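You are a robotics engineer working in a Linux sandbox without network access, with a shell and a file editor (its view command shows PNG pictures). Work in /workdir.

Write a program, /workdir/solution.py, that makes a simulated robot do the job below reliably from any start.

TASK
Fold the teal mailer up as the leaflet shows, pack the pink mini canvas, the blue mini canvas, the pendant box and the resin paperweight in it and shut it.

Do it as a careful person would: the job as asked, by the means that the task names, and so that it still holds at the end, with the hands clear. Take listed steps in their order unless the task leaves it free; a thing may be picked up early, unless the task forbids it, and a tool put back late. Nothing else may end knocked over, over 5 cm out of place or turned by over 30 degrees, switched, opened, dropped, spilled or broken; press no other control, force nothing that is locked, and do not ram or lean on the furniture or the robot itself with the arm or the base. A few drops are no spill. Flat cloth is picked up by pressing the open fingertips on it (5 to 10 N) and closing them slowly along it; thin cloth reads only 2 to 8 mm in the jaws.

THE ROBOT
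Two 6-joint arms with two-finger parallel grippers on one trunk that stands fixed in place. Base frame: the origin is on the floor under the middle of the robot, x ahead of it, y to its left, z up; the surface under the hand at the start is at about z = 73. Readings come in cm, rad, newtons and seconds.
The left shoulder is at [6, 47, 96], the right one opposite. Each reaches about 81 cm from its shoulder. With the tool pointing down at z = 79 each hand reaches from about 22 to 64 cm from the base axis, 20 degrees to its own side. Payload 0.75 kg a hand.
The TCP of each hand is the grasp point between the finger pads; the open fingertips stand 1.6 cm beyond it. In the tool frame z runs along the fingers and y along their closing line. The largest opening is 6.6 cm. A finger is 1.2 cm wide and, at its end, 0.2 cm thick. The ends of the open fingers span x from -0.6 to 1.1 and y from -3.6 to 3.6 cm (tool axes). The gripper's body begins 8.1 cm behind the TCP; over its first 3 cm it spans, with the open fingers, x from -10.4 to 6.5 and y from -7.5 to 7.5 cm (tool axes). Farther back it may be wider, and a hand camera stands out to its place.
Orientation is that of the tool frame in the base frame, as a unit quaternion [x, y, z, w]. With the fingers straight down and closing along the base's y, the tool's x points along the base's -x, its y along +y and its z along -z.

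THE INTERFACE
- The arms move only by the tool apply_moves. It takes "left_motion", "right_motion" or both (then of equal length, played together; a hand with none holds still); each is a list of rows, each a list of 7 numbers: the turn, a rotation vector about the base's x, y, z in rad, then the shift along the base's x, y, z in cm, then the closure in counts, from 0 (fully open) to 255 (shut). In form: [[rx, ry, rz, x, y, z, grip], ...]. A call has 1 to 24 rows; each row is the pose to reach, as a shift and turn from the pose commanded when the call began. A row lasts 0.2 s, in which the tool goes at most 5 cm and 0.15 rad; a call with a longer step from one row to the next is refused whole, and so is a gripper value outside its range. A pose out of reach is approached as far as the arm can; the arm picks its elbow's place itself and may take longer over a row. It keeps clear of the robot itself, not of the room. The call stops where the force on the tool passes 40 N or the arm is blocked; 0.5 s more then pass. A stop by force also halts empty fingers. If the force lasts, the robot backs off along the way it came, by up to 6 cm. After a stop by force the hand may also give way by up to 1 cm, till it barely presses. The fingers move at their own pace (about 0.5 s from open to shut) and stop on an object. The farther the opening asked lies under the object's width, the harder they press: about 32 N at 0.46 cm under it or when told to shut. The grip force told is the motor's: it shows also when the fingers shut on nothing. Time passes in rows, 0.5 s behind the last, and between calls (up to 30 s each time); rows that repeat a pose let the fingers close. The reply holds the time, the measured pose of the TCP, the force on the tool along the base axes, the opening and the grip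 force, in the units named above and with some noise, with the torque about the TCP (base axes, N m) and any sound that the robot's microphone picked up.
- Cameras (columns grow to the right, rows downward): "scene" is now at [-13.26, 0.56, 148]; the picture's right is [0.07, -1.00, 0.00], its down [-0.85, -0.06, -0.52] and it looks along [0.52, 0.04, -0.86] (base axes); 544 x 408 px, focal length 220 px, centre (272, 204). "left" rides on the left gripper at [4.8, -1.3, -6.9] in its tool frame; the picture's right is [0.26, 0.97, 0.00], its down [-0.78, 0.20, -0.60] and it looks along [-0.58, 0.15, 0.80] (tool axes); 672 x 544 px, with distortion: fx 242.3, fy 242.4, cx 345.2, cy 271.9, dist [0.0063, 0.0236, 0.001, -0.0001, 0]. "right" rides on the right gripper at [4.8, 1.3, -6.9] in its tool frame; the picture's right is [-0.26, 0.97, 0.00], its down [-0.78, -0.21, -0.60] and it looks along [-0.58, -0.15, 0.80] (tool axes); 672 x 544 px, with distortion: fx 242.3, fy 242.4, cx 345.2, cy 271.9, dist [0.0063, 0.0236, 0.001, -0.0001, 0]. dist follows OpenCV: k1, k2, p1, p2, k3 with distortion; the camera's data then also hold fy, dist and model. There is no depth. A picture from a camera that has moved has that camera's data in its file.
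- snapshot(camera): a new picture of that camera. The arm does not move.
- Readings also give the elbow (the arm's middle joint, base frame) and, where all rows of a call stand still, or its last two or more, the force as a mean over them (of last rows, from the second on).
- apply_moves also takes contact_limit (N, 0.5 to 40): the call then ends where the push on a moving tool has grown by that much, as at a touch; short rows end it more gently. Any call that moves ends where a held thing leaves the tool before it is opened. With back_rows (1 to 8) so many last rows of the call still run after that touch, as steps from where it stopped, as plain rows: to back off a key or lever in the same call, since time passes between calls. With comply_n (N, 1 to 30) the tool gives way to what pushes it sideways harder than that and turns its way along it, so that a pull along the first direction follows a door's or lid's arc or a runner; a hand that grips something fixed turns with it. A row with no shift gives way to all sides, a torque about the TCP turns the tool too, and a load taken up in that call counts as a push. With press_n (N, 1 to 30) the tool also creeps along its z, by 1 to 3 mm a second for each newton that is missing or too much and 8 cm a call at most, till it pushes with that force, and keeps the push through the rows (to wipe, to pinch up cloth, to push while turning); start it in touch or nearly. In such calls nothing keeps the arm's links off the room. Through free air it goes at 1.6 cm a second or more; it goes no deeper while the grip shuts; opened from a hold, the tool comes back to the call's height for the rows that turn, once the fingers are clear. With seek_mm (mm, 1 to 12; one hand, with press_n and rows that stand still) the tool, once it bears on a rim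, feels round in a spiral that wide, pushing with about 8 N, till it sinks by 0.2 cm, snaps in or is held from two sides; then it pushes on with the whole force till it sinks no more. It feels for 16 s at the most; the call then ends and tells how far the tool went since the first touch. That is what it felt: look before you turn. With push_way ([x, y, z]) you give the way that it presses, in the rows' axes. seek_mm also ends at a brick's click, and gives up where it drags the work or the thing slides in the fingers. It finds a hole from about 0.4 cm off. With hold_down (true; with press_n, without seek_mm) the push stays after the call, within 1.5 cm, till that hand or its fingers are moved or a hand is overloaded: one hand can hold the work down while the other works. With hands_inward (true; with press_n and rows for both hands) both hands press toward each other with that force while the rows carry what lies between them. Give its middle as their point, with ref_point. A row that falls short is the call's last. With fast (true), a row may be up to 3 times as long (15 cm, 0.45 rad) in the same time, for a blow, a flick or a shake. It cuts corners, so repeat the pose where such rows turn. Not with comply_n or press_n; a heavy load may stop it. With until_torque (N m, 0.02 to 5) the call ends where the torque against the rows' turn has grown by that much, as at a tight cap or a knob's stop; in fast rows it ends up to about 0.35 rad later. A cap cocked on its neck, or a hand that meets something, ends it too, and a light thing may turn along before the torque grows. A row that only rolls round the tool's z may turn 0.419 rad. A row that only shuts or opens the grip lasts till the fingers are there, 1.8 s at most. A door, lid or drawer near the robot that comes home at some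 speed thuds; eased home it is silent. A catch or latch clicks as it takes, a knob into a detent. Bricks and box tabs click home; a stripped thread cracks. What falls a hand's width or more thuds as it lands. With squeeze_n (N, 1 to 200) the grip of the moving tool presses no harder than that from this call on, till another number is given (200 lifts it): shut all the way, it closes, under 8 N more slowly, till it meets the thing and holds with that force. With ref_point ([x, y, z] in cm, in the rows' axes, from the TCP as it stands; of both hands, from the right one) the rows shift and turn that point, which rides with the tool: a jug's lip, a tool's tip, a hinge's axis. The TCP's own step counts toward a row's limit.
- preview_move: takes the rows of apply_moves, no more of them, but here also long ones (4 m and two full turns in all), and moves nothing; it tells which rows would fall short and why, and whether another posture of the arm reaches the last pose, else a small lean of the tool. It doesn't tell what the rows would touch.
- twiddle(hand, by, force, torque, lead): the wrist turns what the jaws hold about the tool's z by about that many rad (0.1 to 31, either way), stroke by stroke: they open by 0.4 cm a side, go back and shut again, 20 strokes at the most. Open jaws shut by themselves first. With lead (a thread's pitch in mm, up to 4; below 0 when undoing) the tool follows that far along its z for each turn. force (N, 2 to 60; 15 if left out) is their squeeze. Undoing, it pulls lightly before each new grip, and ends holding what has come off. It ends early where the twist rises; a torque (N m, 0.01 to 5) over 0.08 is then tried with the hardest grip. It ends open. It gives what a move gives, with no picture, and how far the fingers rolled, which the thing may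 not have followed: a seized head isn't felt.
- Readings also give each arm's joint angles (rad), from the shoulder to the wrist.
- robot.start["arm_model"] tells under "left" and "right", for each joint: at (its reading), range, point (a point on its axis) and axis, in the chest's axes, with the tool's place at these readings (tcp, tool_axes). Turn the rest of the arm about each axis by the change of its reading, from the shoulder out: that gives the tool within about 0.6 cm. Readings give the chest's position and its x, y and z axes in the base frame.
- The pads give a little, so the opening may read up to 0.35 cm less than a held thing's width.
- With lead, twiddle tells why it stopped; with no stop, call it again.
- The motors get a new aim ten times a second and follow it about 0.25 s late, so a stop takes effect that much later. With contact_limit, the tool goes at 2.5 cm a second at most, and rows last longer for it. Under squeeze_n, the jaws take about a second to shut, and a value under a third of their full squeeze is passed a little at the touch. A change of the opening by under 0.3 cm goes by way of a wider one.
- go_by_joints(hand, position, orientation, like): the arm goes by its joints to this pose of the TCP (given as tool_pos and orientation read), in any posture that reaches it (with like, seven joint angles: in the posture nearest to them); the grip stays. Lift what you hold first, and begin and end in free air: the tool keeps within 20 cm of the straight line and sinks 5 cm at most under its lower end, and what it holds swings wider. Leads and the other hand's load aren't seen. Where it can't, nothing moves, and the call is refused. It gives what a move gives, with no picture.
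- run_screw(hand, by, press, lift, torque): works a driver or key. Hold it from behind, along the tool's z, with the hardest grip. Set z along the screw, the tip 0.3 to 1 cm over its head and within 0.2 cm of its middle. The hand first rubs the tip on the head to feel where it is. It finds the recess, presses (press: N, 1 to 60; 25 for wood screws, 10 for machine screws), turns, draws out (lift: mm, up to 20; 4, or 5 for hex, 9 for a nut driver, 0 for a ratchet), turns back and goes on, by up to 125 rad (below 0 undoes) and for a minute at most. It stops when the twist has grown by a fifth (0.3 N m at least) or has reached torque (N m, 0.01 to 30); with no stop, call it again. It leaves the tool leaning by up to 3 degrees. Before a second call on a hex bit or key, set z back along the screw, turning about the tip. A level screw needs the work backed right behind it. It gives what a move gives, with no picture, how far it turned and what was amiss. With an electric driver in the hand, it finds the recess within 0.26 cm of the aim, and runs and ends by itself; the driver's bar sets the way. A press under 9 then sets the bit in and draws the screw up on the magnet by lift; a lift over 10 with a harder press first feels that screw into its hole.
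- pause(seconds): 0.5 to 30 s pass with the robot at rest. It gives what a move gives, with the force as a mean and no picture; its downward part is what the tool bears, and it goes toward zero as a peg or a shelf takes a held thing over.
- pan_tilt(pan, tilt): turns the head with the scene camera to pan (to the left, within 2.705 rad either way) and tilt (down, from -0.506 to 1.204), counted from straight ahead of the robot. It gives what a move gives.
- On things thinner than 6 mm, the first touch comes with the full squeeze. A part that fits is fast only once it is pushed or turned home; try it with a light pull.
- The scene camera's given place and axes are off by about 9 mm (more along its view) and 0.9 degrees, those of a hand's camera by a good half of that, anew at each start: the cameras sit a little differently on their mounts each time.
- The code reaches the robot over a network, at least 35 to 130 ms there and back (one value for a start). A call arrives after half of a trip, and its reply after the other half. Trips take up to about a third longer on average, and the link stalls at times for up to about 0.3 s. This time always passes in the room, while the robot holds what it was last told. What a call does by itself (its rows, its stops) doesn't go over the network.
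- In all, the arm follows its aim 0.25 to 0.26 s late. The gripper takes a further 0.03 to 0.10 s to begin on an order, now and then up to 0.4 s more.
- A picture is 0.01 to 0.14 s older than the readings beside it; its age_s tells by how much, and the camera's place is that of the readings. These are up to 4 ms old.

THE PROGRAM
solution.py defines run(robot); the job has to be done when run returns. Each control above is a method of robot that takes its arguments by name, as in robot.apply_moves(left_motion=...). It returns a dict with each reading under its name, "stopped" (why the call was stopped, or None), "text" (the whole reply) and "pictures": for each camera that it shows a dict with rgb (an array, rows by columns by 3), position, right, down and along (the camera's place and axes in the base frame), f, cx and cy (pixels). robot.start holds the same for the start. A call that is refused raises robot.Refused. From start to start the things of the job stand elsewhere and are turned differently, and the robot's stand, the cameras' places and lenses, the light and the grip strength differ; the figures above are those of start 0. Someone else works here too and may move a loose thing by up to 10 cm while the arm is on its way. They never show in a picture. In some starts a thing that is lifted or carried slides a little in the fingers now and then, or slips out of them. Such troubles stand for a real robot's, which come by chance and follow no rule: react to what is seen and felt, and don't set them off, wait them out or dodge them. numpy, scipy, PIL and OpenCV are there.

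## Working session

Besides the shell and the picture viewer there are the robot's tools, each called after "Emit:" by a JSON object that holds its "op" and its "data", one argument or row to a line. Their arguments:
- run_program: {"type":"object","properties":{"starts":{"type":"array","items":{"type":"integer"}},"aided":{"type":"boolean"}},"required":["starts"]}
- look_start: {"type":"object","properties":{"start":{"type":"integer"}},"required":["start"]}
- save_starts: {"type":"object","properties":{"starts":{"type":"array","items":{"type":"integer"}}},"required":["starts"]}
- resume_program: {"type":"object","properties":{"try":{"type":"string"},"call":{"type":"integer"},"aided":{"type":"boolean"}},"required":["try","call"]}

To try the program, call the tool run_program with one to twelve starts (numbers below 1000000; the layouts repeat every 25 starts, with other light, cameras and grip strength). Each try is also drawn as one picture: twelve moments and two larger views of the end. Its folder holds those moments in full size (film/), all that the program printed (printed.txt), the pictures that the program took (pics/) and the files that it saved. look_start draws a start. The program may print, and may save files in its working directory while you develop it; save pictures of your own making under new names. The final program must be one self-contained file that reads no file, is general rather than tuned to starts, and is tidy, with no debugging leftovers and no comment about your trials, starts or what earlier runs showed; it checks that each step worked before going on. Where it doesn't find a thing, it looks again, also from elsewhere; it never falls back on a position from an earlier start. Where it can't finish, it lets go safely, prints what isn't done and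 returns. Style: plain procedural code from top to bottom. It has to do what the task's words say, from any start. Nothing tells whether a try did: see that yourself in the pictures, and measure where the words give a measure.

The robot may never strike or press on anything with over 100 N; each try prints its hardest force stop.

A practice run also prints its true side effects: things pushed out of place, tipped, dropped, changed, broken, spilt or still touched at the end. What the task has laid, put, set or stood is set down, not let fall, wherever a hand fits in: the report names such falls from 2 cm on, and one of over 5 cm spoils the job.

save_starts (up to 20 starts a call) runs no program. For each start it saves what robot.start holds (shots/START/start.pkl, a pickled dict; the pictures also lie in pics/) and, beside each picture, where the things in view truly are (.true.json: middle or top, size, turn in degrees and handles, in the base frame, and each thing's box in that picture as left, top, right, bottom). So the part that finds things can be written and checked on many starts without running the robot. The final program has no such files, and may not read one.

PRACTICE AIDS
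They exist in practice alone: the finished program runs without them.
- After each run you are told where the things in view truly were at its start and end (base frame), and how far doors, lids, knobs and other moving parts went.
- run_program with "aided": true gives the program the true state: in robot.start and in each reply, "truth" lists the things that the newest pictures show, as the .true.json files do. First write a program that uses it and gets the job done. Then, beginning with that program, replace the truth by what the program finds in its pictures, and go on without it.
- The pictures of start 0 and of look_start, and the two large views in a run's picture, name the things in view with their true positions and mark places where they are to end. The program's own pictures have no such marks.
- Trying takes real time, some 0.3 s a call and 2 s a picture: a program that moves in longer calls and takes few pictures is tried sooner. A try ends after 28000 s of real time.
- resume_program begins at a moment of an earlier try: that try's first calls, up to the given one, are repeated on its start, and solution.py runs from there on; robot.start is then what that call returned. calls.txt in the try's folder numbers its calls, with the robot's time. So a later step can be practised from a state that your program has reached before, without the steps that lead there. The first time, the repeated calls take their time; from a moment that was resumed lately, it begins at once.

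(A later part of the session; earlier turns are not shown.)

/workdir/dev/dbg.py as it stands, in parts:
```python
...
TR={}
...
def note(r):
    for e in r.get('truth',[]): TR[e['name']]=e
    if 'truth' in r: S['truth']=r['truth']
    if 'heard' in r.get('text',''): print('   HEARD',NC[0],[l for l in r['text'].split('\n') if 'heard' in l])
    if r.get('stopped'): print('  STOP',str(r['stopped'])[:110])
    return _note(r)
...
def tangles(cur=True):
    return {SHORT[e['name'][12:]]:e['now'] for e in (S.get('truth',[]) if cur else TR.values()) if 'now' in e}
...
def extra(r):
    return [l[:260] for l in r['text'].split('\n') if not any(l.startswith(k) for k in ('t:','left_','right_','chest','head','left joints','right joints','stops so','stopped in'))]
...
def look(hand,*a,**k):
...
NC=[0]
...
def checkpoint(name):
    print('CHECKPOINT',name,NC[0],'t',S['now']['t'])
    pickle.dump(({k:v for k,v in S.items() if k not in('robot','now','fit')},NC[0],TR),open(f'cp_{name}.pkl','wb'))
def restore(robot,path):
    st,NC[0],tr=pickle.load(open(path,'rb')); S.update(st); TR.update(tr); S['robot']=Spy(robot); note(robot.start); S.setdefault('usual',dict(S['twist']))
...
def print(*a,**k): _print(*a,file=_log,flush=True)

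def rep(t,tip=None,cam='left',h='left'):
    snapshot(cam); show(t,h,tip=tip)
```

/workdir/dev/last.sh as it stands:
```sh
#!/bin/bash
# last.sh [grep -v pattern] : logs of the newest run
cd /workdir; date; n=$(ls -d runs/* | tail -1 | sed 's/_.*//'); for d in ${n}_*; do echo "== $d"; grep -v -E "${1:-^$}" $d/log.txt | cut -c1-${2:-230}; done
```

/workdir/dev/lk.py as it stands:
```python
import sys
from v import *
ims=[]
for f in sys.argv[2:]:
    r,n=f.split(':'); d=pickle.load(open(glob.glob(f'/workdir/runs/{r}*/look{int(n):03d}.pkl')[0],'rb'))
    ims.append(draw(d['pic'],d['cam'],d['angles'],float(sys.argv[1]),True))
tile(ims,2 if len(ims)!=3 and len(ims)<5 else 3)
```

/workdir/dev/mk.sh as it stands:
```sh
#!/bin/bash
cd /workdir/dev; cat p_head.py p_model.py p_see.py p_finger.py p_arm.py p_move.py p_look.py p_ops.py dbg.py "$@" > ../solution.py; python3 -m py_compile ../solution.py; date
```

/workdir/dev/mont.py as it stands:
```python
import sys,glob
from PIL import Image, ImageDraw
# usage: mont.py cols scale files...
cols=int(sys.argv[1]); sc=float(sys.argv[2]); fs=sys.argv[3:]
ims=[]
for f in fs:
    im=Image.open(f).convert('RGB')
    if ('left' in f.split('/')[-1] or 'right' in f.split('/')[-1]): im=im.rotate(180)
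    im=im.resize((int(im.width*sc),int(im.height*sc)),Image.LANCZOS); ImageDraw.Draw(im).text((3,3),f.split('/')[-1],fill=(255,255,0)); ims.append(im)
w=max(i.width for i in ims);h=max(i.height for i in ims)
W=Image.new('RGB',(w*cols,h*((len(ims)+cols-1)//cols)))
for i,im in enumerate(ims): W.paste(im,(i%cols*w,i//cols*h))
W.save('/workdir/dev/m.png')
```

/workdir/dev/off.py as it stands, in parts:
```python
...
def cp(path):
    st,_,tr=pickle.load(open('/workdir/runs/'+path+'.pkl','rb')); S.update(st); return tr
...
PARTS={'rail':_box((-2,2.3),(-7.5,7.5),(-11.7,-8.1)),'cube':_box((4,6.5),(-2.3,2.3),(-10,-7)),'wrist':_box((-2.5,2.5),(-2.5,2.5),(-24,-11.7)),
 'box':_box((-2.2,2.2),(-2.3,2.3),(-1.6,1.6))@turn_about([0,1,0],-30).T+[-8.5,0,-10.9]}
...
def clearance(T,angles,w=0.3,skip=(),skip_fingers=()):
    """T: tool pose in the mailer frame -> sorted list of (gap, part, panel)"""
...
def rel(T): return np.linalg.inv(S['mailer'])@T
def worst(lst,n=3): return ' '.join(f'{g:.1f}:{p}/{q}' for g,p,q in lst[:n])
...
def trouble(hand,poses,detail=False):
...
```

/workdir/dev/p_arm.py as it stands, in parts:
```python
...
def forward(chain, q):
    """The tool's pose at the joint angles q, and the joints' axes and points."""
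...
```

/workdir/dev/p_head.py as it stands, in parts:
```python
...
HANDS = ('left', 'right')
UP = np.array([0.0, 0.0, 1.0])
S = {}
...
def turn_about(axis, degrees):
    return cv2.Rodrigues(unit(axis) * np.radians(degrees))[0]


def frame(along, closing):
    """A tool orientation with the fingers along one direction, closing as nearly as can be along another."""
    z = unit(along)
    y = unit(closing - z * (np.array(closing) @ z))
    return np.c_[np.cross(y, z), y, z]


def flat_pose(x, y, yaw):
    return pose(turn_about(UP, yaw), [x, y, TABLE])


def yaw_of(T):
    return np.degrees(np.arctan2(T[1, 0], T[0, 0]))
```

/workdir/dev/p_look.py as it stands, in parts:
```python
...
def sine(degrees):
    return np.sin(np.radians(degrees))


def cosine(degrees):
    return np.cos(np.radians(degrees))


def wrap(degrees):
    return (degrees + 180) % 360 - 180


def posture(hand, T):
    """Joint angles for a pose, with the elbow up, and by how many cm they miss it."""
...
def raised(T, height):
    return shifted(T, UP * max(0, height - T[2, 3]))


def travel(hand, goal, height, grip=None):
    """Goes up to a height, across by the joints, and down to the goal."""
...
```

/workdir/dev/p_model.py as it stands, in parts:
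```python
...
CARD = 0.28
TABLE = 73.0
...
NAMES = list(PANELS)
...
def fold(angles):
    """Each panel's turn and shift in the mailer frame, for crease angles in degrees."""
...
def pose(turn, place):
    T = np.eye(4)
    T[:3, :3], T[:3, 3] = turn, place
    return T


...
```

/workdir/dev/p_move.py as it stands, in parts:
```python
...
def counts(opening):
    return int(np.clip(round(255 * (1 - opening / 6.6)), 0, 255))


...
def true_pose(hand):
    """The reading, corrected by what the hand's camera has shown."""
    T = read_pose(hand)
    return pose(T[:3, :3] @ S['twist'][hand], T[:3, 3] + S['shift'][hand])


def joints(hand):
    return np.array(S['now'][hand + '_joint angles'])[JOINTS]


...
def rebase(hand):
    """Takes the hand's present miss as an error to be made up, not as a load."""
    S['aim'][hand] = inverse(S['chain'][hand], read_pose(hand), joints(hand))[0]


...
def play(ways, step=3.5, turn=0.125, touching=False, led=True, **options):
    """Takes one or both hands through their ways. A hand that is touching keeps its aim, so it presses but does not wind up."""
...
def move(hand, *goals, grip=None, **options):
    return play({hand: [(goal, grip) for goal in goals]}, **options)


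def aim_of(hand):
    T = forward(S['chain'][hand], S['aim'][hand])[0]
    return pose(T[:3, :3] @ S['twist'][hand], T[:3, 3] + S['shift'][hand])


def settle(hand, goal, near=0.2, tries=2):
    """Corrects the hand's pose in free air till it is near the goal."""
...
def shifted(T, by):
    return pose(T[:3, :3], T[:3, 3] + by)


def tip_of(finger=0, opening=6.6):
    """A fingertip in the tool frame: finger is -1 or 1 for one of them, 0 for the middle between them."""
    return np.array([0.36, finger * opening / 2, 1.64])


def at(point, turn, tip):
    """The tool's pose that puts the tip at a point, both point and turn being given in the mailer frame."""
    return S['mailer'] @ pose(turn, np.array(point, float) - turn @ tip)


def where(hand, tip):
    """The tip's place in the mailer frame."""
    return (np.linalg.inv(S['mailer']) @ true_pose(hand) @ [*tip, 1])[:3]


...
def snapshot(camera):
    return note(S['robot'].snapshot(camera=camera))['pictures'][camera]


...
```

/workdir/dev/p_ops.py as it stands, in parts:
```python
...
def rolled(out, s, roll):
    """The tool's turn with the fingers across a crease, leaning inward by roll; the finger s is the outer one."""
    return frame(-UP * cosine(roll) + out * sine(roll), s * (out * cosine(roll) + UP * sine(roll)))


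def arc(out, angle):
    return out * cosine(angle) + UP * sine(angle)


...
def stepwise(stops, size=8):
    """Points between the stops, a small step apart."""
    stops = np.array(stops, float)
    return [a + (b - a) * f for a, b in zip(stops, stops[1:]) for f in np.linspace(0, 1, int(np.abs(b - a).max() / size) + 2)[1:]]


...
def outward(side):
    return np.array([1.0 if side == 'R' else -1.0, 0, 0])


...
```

View /workdir/dev/m.png

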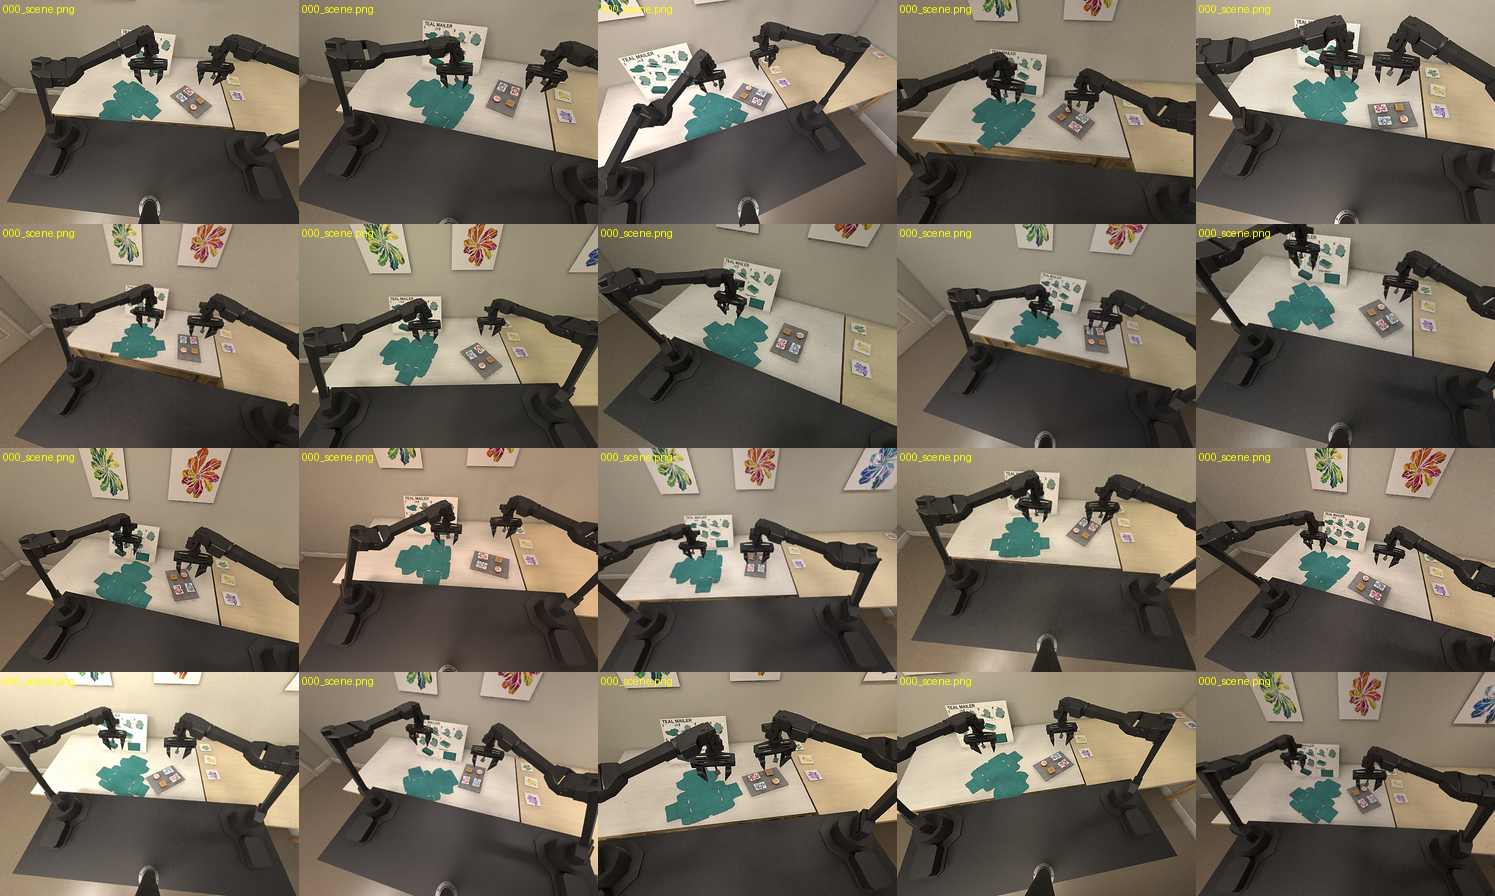

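```bash
cd /workdir/dev; cat > k5.py <<'E'
CHEAT=True
def pitched(out, lean, pitch):
    return rolled(out, int(out[0]), lean) @ turn_about([0, 1, 0], pitch)
def corner(finger=0, opening=6.6):
    return np.array([-0.2, finger * opening / 2, 1.64])
def on_wing(side, s, back, gap=0.0, slant=24):
    turns, shifts = fold({'back': back})
    k, out = NAMES.index('wing' + side), outward(side)
    away = out * cosine(slant) + np.array([0, sine(slant), 0])
    return at(turns[k] @ (np.array([8.9 * out[0], 18.5, 0]) + gap * away) + shifts[k], turns[k] @ frame(-away, s * UP), tip_of())
def hold_lid(side, lean):
    a = S['angles']['back']
    s = -1 if side == 'R' else 1
    travel('right', on_wing(side, s, a, 9), TABLE + 24, grip=0)
    settle('right', on_wing(side, s, a, 9))
    look('right', {'back': 4, 'lid': 4}, 2, mailer_moves=False)
    print('twist',np.degrees(Rot.from_matrix(S['twist']['right']).as_rotvec()),S['shift']['right'],s)
    a = S['angles']['back'] + S['angles'].get('lid', 0) / 2
    move('right', on_wing(side, s, a, 7), on_wing(side, s, a))
    settle('right', on_wing(side, s, a))
    move('right', *[on_wing(side, s, a)] * 3, grip=255, squeeze_n=200, touching=True)
    S['held'] = np.linalg.inv(S['mailer']) @ aim_of('right'), a, S['mailer']
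    lean_lid(lean or a)
    rep('wing',cam='scene',h='right')
def lean_lid(to):
    grasp, start, M = S['held']
    turn = turn_about([1, 0, 0], to - start)
    crease = np.array([0, 5.9, CARD / 2])
    move('right', shifted(M @ pose(turn, crease - turn @ crease) @ grasp, -0.8 * UP), touching=True, turn=0.06)
def leave_lid():
    move('right', aim_of('right'), aim_of('right'), grip=0, squeeze_n=200, touching=True)
    rebase('right')
    T = aim_of('right')
    move('right', shifted(T, -9 * T[:3, 2]), shifted(T, -18 * T[:3, 2] + 5 * UP))
def both(t,tip=None,side='L'):
    snapshot('right'); a=tangles(); snapshot('left'); a.update(tangles()); r=S['now']; m=TR['teal mailer']
    print(f"{NC[0]} {t} {where('left',corner() if tip is None else tip).round(1)} F{np.array(r['left_ft_force']).round(0)} R{np.array(r['right_ft_force']).round(0)} w{r['left_grip_width']:.2f} | {m['centre']} y{m['yaw']:.0f} t{m['tilt']:.0f}",' '.join(f'{k}={v:.1f}' for k,v in sorted(a.items()) if k in('front','back','lid','topR') or k[-1]==side))
def by_side(side, x, y, z, lean, pitch=22, w=0.0):
    out = outward(side)
    return at(out * x + [0, y, z], pitched(out, lean, pitch), corner(-int(out[0]), w)), counts(w)
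def raise_side(side):
    start = S['angles']['outer' + side]
    def under(a):
        return by_side(side, 9.3 + 12.2 * cosine(a), 0.5, max(12.2 * sine(a) - 2.4, 1.0), -32, 10 + a / 8)
    def round_b(d):
        return by_side(side, 9.82 + 2 * cosine(d) + 0.25 * sine(d), 2.5, 5.96 + 2 * sine(d) - 0.25 * cosine(d), -32)
    play({'left': [by_side(side, 24, 0.5, 5, -32, 10), by_side(side, 23.5, 0.5, max(12.2 * sine(start) - 3.2, 1.0), -32, 10)]})
    play({'left': [under(a) for a in np.linspace(start, 65, 6)]}, step=2, touching=True); both('65',side=side)
    play({'left': [round_b(d) for d in (90, 110, 130, 150, 165)]}, step=1.2, touching=True); both('b165',side=side)
    play({'left': [by_side(side, 7, 2.5, 7.4, -20, w=3), by_side(side, 5.8, 2.5, 7.5, -20, w=5.2), by_side(side, 5.8, 2.5, 7.5, -28, w=5.2)]}, step=0.7, turn=0.08, touching=True); both('over',side=side)
def straddle(side):
    out = outward(side)
    def astride(t, lean):
        inner = np.array([9.14, 0, 5.96]) - 3.6 * arc(np.array([1, 0, 0]), t) + 0.2 * arc(np.array([1, 0, 0]), 90 + t)
        w = (9.9 - inner[0]) / cosine(lean) if lean < 0 else (9.9 - inner[0]) * cosine(lean) + (5.96 - inner[2]) * sine(lean)
        return by_side(side, inner[0], 2.8, inner[2], lean, w=w)
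    for steps in (((-20,-28),(-20,-28),(-10,-20),(0,-12),(10,-4),(20,3),(32,7),(44,9)),((56,9),(68,8),(78,6),(86,3),(88,1),(88,1))):
        play({'left': [astride(*a) for a in steps]}, touching=True, squeeze_n=14, step=0.5, turn=0.06)
        both('%d' % steps[-1][0],side=side)
def clicked(reply):
    return 'click' in reply['text']
def press_home(side):
    out = outward(side)
    def low(z, pitch, y=4.2): return at(out * 9.55 + [0, y, z], pitched(out, 0, pitch), corner())
    move('left', *[aim_of('left')] * 2, grip=255, squeeze_n=4, touching=True)
    move('left', low(2.4, 34, 3.8), low(2.2, 40), touching=True, step=0.5, turn=0.05); both('pitched',side=side)
    checkpoint('pitched'+side)
    for z, pitch in ((1.7, 45), (1.0, 47)):
        move('left', low(z, pitch), low(z, pitch), touching=True, step=0.5, turn=0.05); both('low %s' % z,side=side)
    move('left', *[aim_of('left')] * 5, grip=255, squeeze_n=22, touching=True); both('slid',side=side)
    move('left', *[aim_of('left')] * 4, grip=counts(2.2), squeeze_n=200, touching=True); both('opened',side=side)
    move('left', low(0.5, 47), low(0.5, 47), touching=True, step=0.5); both('deeper',side=side)
    move('left', low(2.5, 40), touching=True); rebase('left')
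def on_side(side, pitch=15):
    out = outward(side)
    return at(out * 9.48 + [0, 1, 2.8], pitched(out, 0, pitch), corner())
def glide(side, stops):
    grasp = np.linalg.inv(S['mailer']) @ on_side(side)
    M = S['mailer']
    start = (M[0, 3], M[1, 3], stops[0][2] + wrap(yaw_of(M) - stops[0][2]))
    return [flat_pose(*p) @ grasp for p in stepwise([start] + stops)]
def run(robot):
    restore(robot,'/workdir/runs/069_start14/cp_pressed.pkl'); rebase('left'); rebase('right'); S['lead']={h:np.zeros(6) for h in HANDS}
    S['angles'].update(outerR=90,topR=84,innerR=96,fearR=90,bearR=90,back=85.5,front=85,lid=1)
    leave_lid(); both('left lid',side='R')
    move('left', shifted(aim_of('left'),UP), on_side('R'), turn=0.08); both('upright',side='R')
    move('left', *[on_side('R')]*3, grip=255, squeeze_n=200, touching=True)
    move('left', *glide('R',[(39.5,31,110),(39.5,31,200),(41,27,228)]), touching=True, turn=0.1); S['mailer']=flat_pose(41,27,-132)
    move('left', *[aim_of('left')]*2, grip=counts(3), touching=True); rebase('left'); rep('turned',cam='scene')
    move('left', shifted(aim_of('left'),UP*8-2*S['mailer'][:3,1]))
    travel('left', by_side('L',24,0.5,9,-32,10)[0], TABLE+24, grip=0)
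    look('left', {'outerL': 12, 'back': 3,'front':3,'lid':3}, 2); print(np.degrees(Rot.from_matrix(S['twist']['left']).as_rotvec()),S['shift']['left'])
    checkpoint('station2')
    hold_lid('R', None); checkpoint('anchored2')
    raise_side('L'); checkpoint('held2')
    straddle('L'); press_home('L'); checkpoint('homeL')
E
cat > t22.py <<'E'
exec(open('/workdir/dev/off.py').read())
exec(open('/workdir/dev/k5.py').read())
cp('069_start14/cp_pressed')
b,Q=trouble('left',glide('R',[(39.5,31,110),(39.5,31,200),(41,27,228)]),True); print(b); print(Q[::4].round())
S['mailer']=flat_pose(41,27,-132)
for s in (1,-1): print(s,trouble('right',[on_wing('R',s,86,9),on_wing('R',s,86)]),on_wing('R',s,86)[:3,0], (np.vstack(list(PARTS.values()))@on_wing('R',s,86)[:3,:3].T+on_wing('R',s,86)[:3,3]).min(0))
A=dict(outerR=90,topR=84,innerR=96,fearR=90,bearR=90,back=85.5,front=85,lid=1,outerL=27,bearL=76,fearL=78)
for T,w in [(on_side('R'),1),(by_side('L',10,2.5,8,-32)[0],0),(by_side('L',5.8,2.5,7.5,-28,w=5.2)[0],5.2),(by_side('L',7,2.8,3,9,w=3)[0],3),(by_side('L',9,2.8,2.4,0,w=1)[0],1)]:
    print(worst(clearance(rel(T),A,w,skip_fingers=NAMES)))
E
python3 t22.py
```

```text
0.4110245428131521
[[ 13.  29. 112.   3.  56.  20.]
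 [ 11.  22. 125.  13.  48.  38.]
 [ 16.  18. 134.  27.  37.  61.]
 [ 26.  16. 138.  39.  26.  88.]
 [ 37.  19. 130.  27.  17. 139.]]
1 0.07456225631241575 [-0.32 -0.26 -0.91] [22.41 -4.27 83.46]
-1 0.443626485531179 [0.32 0.26 0.91] [22.18 -4.45 79.98]
1.4:cube/lid 1.4:cube/wingR 2.3:box/front
2.8:rail/fearL 3.0:cube/wingL 3.1:box/front
1.3:cube/wingL 2.4:box/front 2.6:box/fearL
0.9:cube/lid 0.9:cube/wingL 2.3:box/front
0.9:cube/lid 0.9:cube/wingL 2.3:box/front
```

```bash
cd /workdir/dev; ./mk.sh k5.py
```

```text
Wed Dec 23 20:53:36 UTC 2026
```

Emit:
{"op": "resume_program", "data": {
  "try": "069_start14",
  "call": 308,
  "aided": true
}}

```text
start 14: the program ran to its end; ended at 622 s after 63 calls; force stops 2, the hardest at 40 N; side effects: mailer lid is still touched; mailer front is still touched; picture: runs/070_start14/film.png
truly, at the start (base frame, cm): teal mailer middle [38.6, 31.0, 73.1], turned -27.0 degrees; pink mini canvas middle [28.1, -7.0, 74.9], turned -15.0 degrees; teal mailer inside top [38.8, 31.3, 73.3], turned -27.0 degrees; blue mini canvas middle [36.0, -9.1, 74.9], turned -22.0 degrees; pendant box middle [31.6, 3.4, 75.0], turned -25.0 degrees; resin paperweight middle [39.5, 1.3, 75.0], turned -19.0 degrees; order board middle [33.8, -2.6, 73.5], turned -19.0 degrees; teal mailer left outer wall middle [27.3, 36.8, 73.1], turned to -0.0 degrees (shut 90.0, open 0.0); teal mailer back wall middle [42.6, 38.8, 73.1], turned to -0.0 degrees (shut 90.0, open 0.0); teal mailer front wall middle [34.6, 23.2, 73.1], turned to 0.0 degrees (shut 90.0, open 0.0); teal mailer left wall top middle [24.4, 38.3, 73.1], turned to -0.0 degrees (shut 90.0, open 0.0); teal mailer left back ear middle [31.8, 44.2, 73.1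], turned to 0.0 degrees (shut 90.0, open 0.0); teal mailer left front ear middle [23.9, 28.8, 73.1], turned to -0.0 degrees (shut 90.0, open 0.0); teal mailer left inner wall middle [21.6, 39.7, 73.1], turned to 0.0 degrees (shut 90.0, open 0.0); teal mailer right outer wall middle [50.0, 25.2, 73.1], turned to -0.0 degrees (shut 90.0, open 0.0); teal mailer lid middle [46.6, 46.5, 73.1], turned to -0.0 degrees (shut 90.0, open 0.0)
truly, at the end (base frame, cm): teal mailer middle [50.5, 33.3, 75.3], turned 171.0 degrees; pink mini canvas middle [28.1, -7.0, 74.9], turned -15.0 degrees; teal mailer inside top [50.4, 32.9, 75.5], turned 171.0 degrees; blue mini canvas middle [36.0, -9.1, 74.9], turned -22.0 degrees; pendant box middle [31.6, 3.4, 75.0], turned -25.0 degrees; resin paperweight middle [39.5, 1.3, 75.0], turned -19.0 degrees; teal mailer front wall middle [51.5, 39.6, 77.8], turned to 82.6 degrees (shut 90.0, open 0.0); teal mailer right lid wing middle [38.2, 23.6, 84.5], turned to 0.6 degrees (shut 90.0, open 0.0); teal mailer back wall middle [49.6, 27.3, 78.7], turned to 82.6 degrees (shut 90.0, open 0.0); teal mailer right inner wall middle [41.5, 34.9, 78.7], turned to 106.3 degrees (shut 90.0, open 0.0); teal mailer tuck flap middle [47.8, 14.7, 87.9], turned to -1.1 degrees (shut 90.0, open 0.0); teal mailer right outer wall middle [40.8, 35.0, 78.5], turned to 89.8 degrees (shut 90.0, open 0.0); teal mailer right front ear middle [41.8, 38.6, 78.4], turned to 90.0 degrees (shut 90.0, open 0.0); teal mailer right wall top middle [41.3, 35.1, 81.5], turned to 72.7 degrees (shut 90.0, open 0.0); teal mailer right back ear middle [40.6, 31.3, 78.9], turned to 90.0 degrees (shut 90.0, open 0.0); teal mailer lid middle [48.9, 22.0, 84.2], turned to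 -59.0 degrees (shut 90.0, open 0.0)
truly, parts that move: teal mailer left outer wall turns from 90 (shut) to 0 (open) degrees: -0 at the start, -0 to -0 on the way, -0 at the end; teal mailer back wall turns from 90 (shut) to 0 (open) degrees: -0 at the start, -0 to 85.9 on the way, 82.6 at the end; teal mailer front wall turns from 90 (shut) to 0 (open) degrees: 0 at the start, 0 to 84.1 on the way, 82.6 at the end; teal mailer left wall top turns from 90 (shut) to 0 (open) degrees: -0 at the start, -0 to 0.5 on the way, 0.4 at the end; teal mailer left back ear turns from 90 (shut) to 0 (open) degrees: 0 at the start, 0 to 75.3 on the way, 75.3 at the end; teal mailer left front ear turns from 90 (shut) to 0 (open) degrees: -0 at the start, -0 to 77.6 on the way, 77.6 at the end; teal mailer left inner wall turns from 90 (shut) to 0 (open) degrees: 0 at the start, 0 to 0 on the way, 0 at the end; teal mailer right outer wall turns from 90 (shut) to 0 (open) degrees: -0 at the start, -0 to 90.4 on the way, 89.8 at the end
```

```bash
/workdir/dev/last.sh '^$' 260
```

```text
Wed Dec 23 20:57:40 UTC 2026
== runs/070_start14
312 left lid [9.6 3.6 1.9] F[2. 0. 4.] R[ 9. 11. -5.] w2.24 | [42.0, 28.4, 73.2] y92 t0 back=85.9 bearR=90.0 fearR=90.0 front=84.1 innerR=95.9 lid=0.5 outerR=90.4 topR=84.5 wingR=0.2
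315 upright [9.5 1.  2.6] F[12. -2. -6.] R[10. 10. -6.] w2.24 | [41.9, 28.4, 73.1] y92 t0 back=85.9 bearR=89.5 fearR=89.5 front=84.1 innerR=96.0 lid=0.5 outerR=89.5 topR=83.3 wingR=0.2
320 turned l [9.2 1.5 2.9] F[ 1. -1. -0.] w3.0 | [39.9, 28.7, 73.1] y-130 t0 back=86 bearR=90 fearR=90 front=84 innerR=99 outerR=90 topR=80
323 look0 l ok 104/153 err [ 0.02 -0.3 ] 0.6 front=85(84) lid=1(0) back=86(86) outerL=32 0.2s
[-1.93  0.18 -0.6 ] [0.   0.   0.04]
CHECKPOINT station2 323 t 555.0
328 look1 r ok 129/245 err [ 0.02 -0.3 ] 0.6 lid=2(0) back=85(86) 0.1s
twist [ 2.35 -2.38  2.16] [ 0.64 -3.32 -1.96] -1
335 wing r [ 8.7  6.5 12.6] F[-3. -8.  6.] w0.2 | [43.2, 37.8, 83.6] y-167 t59 back=86 bearR=90 front=84 innerR=99 lid=-2 outerR=90 topR=80 tuck=-2
CHECKPOINT anchored2 335 t 593.4
  STOP stopped in row 12 (left hand): the force on the tool passed its limit at 40 N (the readings are from after the
339 65 [-14.4   0.7   9.3] F[16. -2. -5.] R[-0. -0.  0.] w0.00 | [49.4, 35.4, 77.9] y175 t7 back=82.5 bearL=75.3 fearL=77.6 front=82.5 lid=-50.0 topR=73.3
342 b165 [-8.4  2.2  7.6] F[3. 1. 4.] R[-1. -1.  1.] w0.00 | [49.3, 35.5, 77.9] y175 t12 back=82.7 fearL=77.6 front=82.8 lid=-43.8 topR=73.3
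345 over [-7.3  2.5  7.1] F[-16.  -9.   3.] R[ 1.  4. -2.] w5.05 | [49.8, 34.8, 77.4] y173 t2 back=82.5 front=82.5 lid=-56.5 topR=73.3
CHECKPOINT held2 345 t 603.5
348 44 [-8.8  2.5  4.9] F[ 3. -0.  6.] R[ 0.  1. -1.] w3.80 | [49.5, 35.3, 77.6] y174 t10 back=82.7 front=82.8 lid=-44.7 topR=73.3
351 88 [-9.6  2.5  3.4] F[-11.  -2.   5.] R[ 1.  2. -2.] w1.16 | [49.6, 34.3, 76.1] y173 t6 back=82.7 front=82.8 lid=-46.6 topR=73.3
355 pitched [-9.9  3.9  3.1] F[ 2. -3.  6.] R[ 2.  2. -1.] w0.00 | [49.7, 33.3, 75.1] y173 t5 back=82.8 front=83.0 lid=-56.7 topR=73.2
CHECKPOINT pitchedL 355 t 614.0
358 low 1.7 [-9.8  4.   2.8] F[ 4. -4.  9.] R[ 2.  2. -2.] w0.00 | [49.7, 32.6, 74.4] y173 t9 back=82.8 front=83.0 lid=-60.1 topR=73.2
361 low 1.0 [-9.7  4.3  2.6] F[ 1. -5. 14.] R[ 1.  1. -2.] w0.00 | [49.9, 32.3, 74.2] y174 t11 back=82.8 front=83.0 lid=-60.1 topR=73.2
364 slid [-9.7  4.3  2.6] F[-0. -5. 14.] R[ 1.  2. -2.] w0.00 | [49.9, 32.3, 74.2] y174 t10 back=82.8 front=83.0 lid=-60.1 topR=73.2
367 opened [-8.9  4.6  2.6] F[ -3. -11.  13.] R[ 3.  4. -2.] w1.95 | [50.3, 32.3, 74.4] y173 t11 back=82.6 front=82.6 lid=-63.0 topR=72.7
370 deeper [-8.9  4.8  2.6] F[-15.  -7.  24.] R[ 3.  5. -4.] w1.95 | [50.3, 32.2, 74.2] y172 t10 back=82.6 front=82.6 lid=-60.3 topR=72.7
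CHECKPOINT homeL 371 t 622.3
```

```bash
cd /workdir/dev; P=../runs/070_start14; sed -n '321,336p' $P/calls.txt; ls $P/pics | grep png | head -12 | tr '\n' ' '; python3 lk.py 0.9 070:0 070:1; cp m.png m0.png; python3 mont.py 2 1 m0.png $(ls $P/pics/*scene.png | head -2); python3 - <<'E'
exec(open('/workdir/dev/off.py').read())
for n in ('station2','anchored2'):
    cp('070_start14/cp_'+n); print(n,np.degrees(S['aim']['right']).round(),forward(S['chain']['right'],S['aim']['right'])[0][:3,3])
exec(open('/workdir/dev/k5.py').read())
cp('070_start14/cp_station2')
for T in (raised(on_wing('R',-1,86,9),97),on_wing('R',-1,86,9),on_wing('R',-1,86)): q,m=posture('right',T); print(np.degrees(q).round(),m,T[:3,3])
E
```

```text
321 554.0 s apply_moves
322 555.0 s apply_moves
323 555.0 s snapshot
324 560.8 s apply_moves
325 563.1 s apply_moves
326 568.5 s apply_moves
327 574.0 s apply_moves
328 574.1 s snapshot
329 579.8 s apply_moves
330 581.2 s apply_moves
331 584.8 s apply_moves
332 588.5 s apply_moves
333 592.6 s apply_moves
334 593.4 s apply_moves
335 593.5 s snapshot
336 596.3 s apply_moves
351_scene.png 354_right.png 355_left.png 357_right.png 358_left.png 363_scene.png 366_left.png 371_right.png 379_scene.png 382_right.png 383_left.png 385_right.png station2 [44. 24. 99. 92. 47. 67.] [34.91  1.49 97.63]
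anchored2 [ 69.  57.  57. -94.  17. 175.] [37.96 19.27 87.25]
[ 69.  26.  97.  46. -17. 143.] 0.0002543821072166772 [33.47  9.41 97.  ]
[ 69.  35.  99.  30. -26. 160.] 3.253638840000154e-05 [33.47  9.41 89.7 ]
[ 66.  51.  74.  35. -17. 152.] 0.00020963133801724996 [38.49 15.93 86.05]
```

View /workdir/dev/m.png

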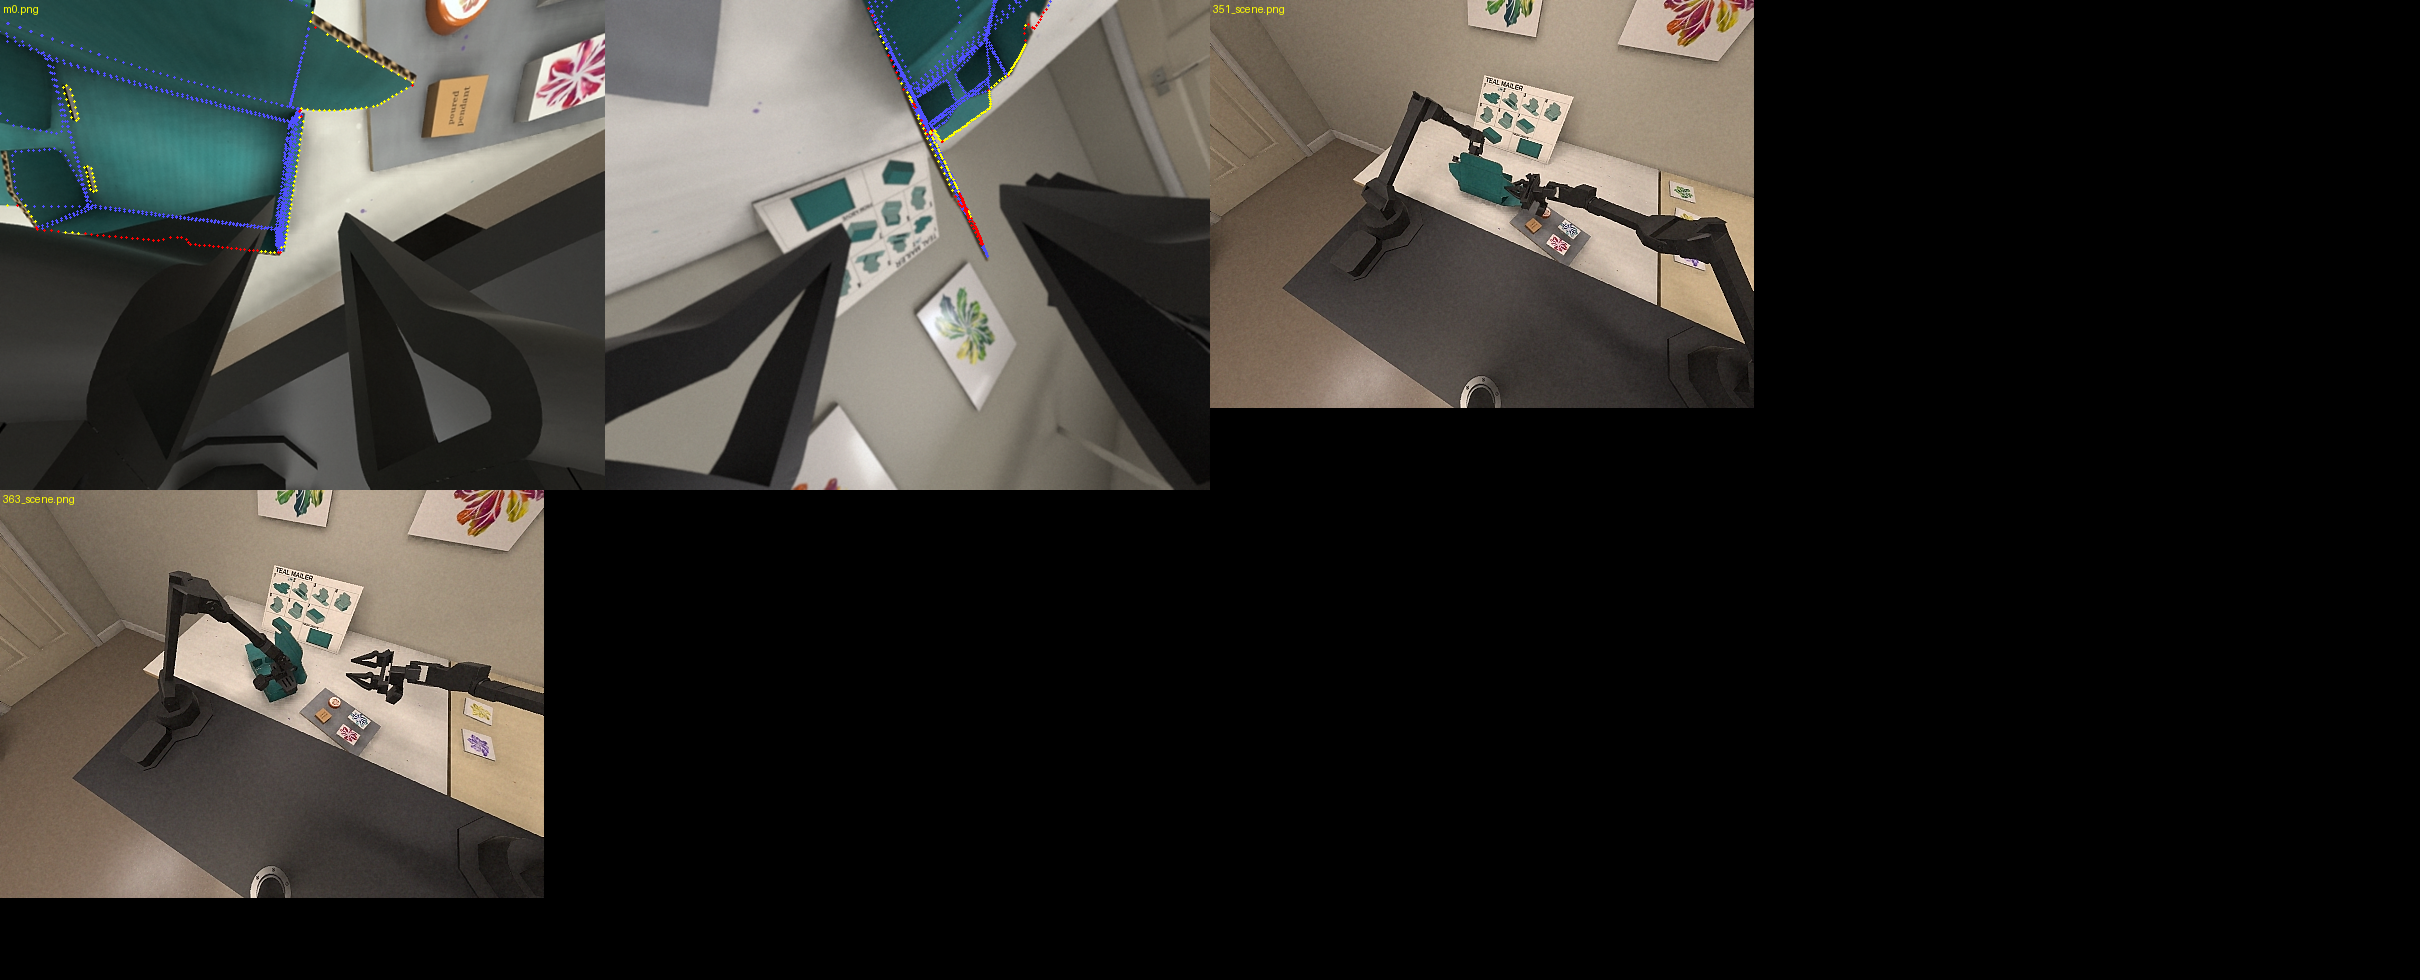

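```bash
cd /workdir/dev
python3 - <<'E'
s=open('dbg.py').read()
s=s.replace("    if r.get('stopped'): print('  STOP',str(r['stopped'])[:110])","    if r.get('stopped'): print('  STOP',NC[0],str(r['stopped'])[:130])\n    elif 'text' in r:\n        x=[l for l in extra(r) if 'heard' not in l]\n        if x: print('   TEXT',NC[0],x)")
open('dbg.py','w').write(s)
E
cat > k6.py <<'E'
exec(open('/workdir/dev/k5.py').read().split('def run(')[0])
def run(robot):
    restore(robot,'/workdir/runs/070_start14/cp_station2.pkl'); NC[0]=321; rebase('left'); S['mailer']=flat_pose(41,27,-132)
    print(np.degrees(joints('left')),true_pose('left'))
    travel('left', by_side('L',24,0.5,9,-32,10)[0], TABLE+24, grip=0)
    print(S['now']['text']); print(np.degrees(joints('left')),true_pose('left'))
E
./mk.sh k6.py
```

```text
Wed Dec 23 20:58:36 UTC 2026
```

Emit:
{"op": "resume_program", "data": {
  "try": "070_start14",
  "call": 321,
  "aided": true
}}

```text
start 14: the program ran to its end; ended at 555 s after 1 calls; force stops 0; side effects: none; picture: runs/071_start14/film.png
truly, at the start (base frame, cm): teal mailer middle [38.6, 31.0, 73.1], turned -27.0 degrees; pink mini canvas middle [28.1, -7.0, 74.9], turned -15.0 degrees; teal mailer inside top [38.8, 31.3, 73.3], turned -27.0 degrees; blue mini canvas middle [36.0, -9.1, 74.9], turned -22.0 degrees; pendant box middle [31.6, 3.4, 75.0], turned -25.0 degrees; resin paperweight middle [39.5, 1.3, 75.0], turned -19.0 degrees; order board middle [33.8, -2.6, 73.5], turned -19.0 degrees; teal mailer left outer wall middle [27.3, 36.8, 73.1], turned to -0.0 degrees (shut 90.0, open 0.0); teal mailer back wall middle [42.6, 38.8, 73.1], turned to -0.0 degrees (shut 90.0, open 0.0); teal mailer front wall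 middle [34.6, 23.2, 73.1], turned to 0.0 degrees (shut 90.0, open 0.0); teal mailer left wall top middle [24.4, 38.3, 73.1], turned to -0.0 degrees (shut 90.0, open 0.0); teal mailer left back ear middle [31.8, 44.2, 73.1], turned to 0.0 degrees (shut 90.0, open 0.0); teal mailer left front ear middle [23.9, 28.8, 73.1], turned to -0.0 degrees (shut 90.0, open 0.0); teal mailer left inner wall middle [21.6, 39.7, 73.1], turned to 0.0 degrees (shut 90.0, open 0.0); teal mailer right outer wall middle [50.0, 25.2, 73.1], turned to -0.0 degrees (shut 90.0, open 0.0); teal mailer lid middle [46.6, 46.5, 73.1], turned to -0.0 degrees (shut 90.0, open 0.0)
truly, at the end (base frame, cm): teal mailer middle [39.9, 28.7, 73.1], turned -129.0 degrees; pink mini canvas middle [28.1, -7.0, 74.9], turned -15.0 degrees; teal mailer inside top [40.2, 28.5, 73.3], turned -129.0 degrees; blue mini canvas middle [36.0, -9.1, 74.9], turned -22.0 degrees; pendant box middle [31.6, 3.4, 75.0], turned -25.0 degrees; resin paperweight middle [39.5, 1.3, 75.0], turned -19.0 degrees; teal mailer right lid wing middle [38.2, 16.1, 84.8], turned to 0.2 degrees (shut 90.0, open 0.0); teal mailer right wall top middle [33.8, 21.4, 79.0], turned to 81.5 degrees (shut 90.0, open 0.0); teal mailer tuck flap middle [45.5, 24.2, 92.9], turned to 0.1 degrees (shut 90.0, open 0.0); teal mailer lid middle [45.1, 24.5, 84.7], turned to 0.4 degrees (shut 90.0, open 0.0); teal mailer right inner wall middle [34.1, 21.7, 76.2], turned to 97.7 degrees (shut 90.0, open 0.0); teal mailer right outer wall middle [33.6, 21.1, 76.1], turned to 89.5 degrees (shut 90.0, open 0.0); teal mailer right back ear middle [36.5, 19.2, 76.1], turned to 89.5 degrees (shut 90.0, open 0.0); teal mailer back wall middle [44.6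, 24.9, 76.1], turned to 85.9 degrees (shut 90.0, open 0.0); teal mailer front wall middle [35.1, 32.7, 76.0], turned to 84.1 degrees (shut 90.0, open 0.0); teal mailer left lid wing middle [52.0, 32.8, 84.8], turned to -0.9 degrees (shut 90.0, open 0.0)
truly, parts that move: teal mailer left outer wall turns from 90 (shut) to 0 (open) degrees: -0 at the start, -0 to -0 on the way, -0 at the end; teal mailer back wall turns from 90 (shut) to 0 (open) degrees: -0 at the start, -0 to 85.9 on the way, 85.9 at the end; teal mailer front wall turns from 90 (shut) to 0 (open) degrees: 0 at the start, 0 to 84.1 on the way, 84.1 at the end; teal mailer left wall top turns from 90 (shut) to 0 (open) degrees: -0 at the start, -0 to 0.4 on the way, 0.4 at the end; teal mailer left back ear turns from 90 (shut) to 0 (open) degrees: 0 at the start, 0 to 0 on the way, 0 at the end; teal mailer left front ear turns from 90 (shut) to 0 (open) degrees: -0 at the start, -0 to -0 on the way, -0 at the end; teal mailer left inner wall turns from 90 (shut) to 0 (open) degrees: 0 at the start, 0 to 0 on the way, 0 at the end; teal mailer right outer wall turns from 90 (shut) to 0 (open) degrees: -0 at the start, -0 to 90.4 on the way, 89.5 at the end
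```

```bash
/workdir/dev/last.sh '^$' 500; grep -h -o -E "'[^']*(meet|short|reach|limit)[^']*'" /workdir/runs/*/log.txt /workdir/runs/*/printed.txt | cut -c1-200 | sed 's/[0-9.]\+/N/g' | sort | uniq -c | sort -rn | head
```

```text
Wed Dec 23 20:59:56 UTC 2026
== runs/071_start14
[ 41.31   9.63 122.21   5.9   34.32 174.98] [[ 0.73 -0.67  0.12 33.82]
 [-0.63 -0.74 -0.23 21.03]
 [ 0.24  0.09 -0.97 85.29]
 [ 0.    0.    0.    1.  ]]
   TEXT 322 ['left hand out of reach, approached as far as the arm can: row 2 (row 2: joint 6 at its end (1 is at the shoulder); short by 1.0 cm and 0.017 rad)']
t: 555.2
left_tool_pos: [33.89, 20.93, 89.66]
left_orientation: [0.923, -0.36, 0.115, 0.073]
left_ft_force: [-0.5, -0.4, -8.7]
left_torque: [-0.25, -0.21, 0.06]
left_grip_width: 6.6
left_grip_force: 0.0
left_joint angles: [0.721, 0.066, 0.0, 2.091, 0.089, 0.719, 3.058]
left_elbow: [12.0, 41.7, 125.5]
left hand out of reach, approached as far as the arm can: row 2 (row 2: joint 6 at its end (1 is at the shoulder); short by 1.0 cm and 0.017 rad)
right_tool_pos: [34.78, 1.25, 97.9]
right_orientation: [0.57, 0.594, 0.372, -0.429]
right_ft_force: [4.3, 4.8, -4.2]
right_torque: [-0.04, -0.05, -0.12]
right_grip_width: 6.6
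right_grip_force: 0.1
right_joint angles: [0.771, 0.405, 0.0, 1.737, 1.599, 0.815, 1.166]
right_elbow: [18.38, -34.9, 121.21]
left joints allow a turn about the tool's z of: [6.109, 0.0]
chest position: [0.01, -0.01, 95.99]
chest axes: [[1.0, 0.0, 0.0], [0.0, 1.0, 0.0], [0.0, 0.0, 1.0]]
head pan, tilt: [0.45, 0.949]
stops so far: 1, the hardest at 40 N
[ 41.31   3.78 119.81   5.1   41.2  175.21] [[ 0.72 -0.68  0.14 33.89]
 [-0.64 -0.73 -0.24 20.93]
 [ 0.27  0.09 -0.96 89.7 ]
 [ 0.    0.    0.    1.  ]]
      1 'row N (row N: the arm is stretched; short by N cm and N rad; no clear posture reaches the last pose from here)'
      1 'right hand would fall short: row N (row N: the arm is stretched; short by N cm and N rad; no clear posture reaches the last pose from here)'
      1 'right hand would fall short'
      1 'left hand out of reach, approached as far as the arm can: row N (row N: joint N at its end (N is at the shoulder); short by N cm and N rad)'
```

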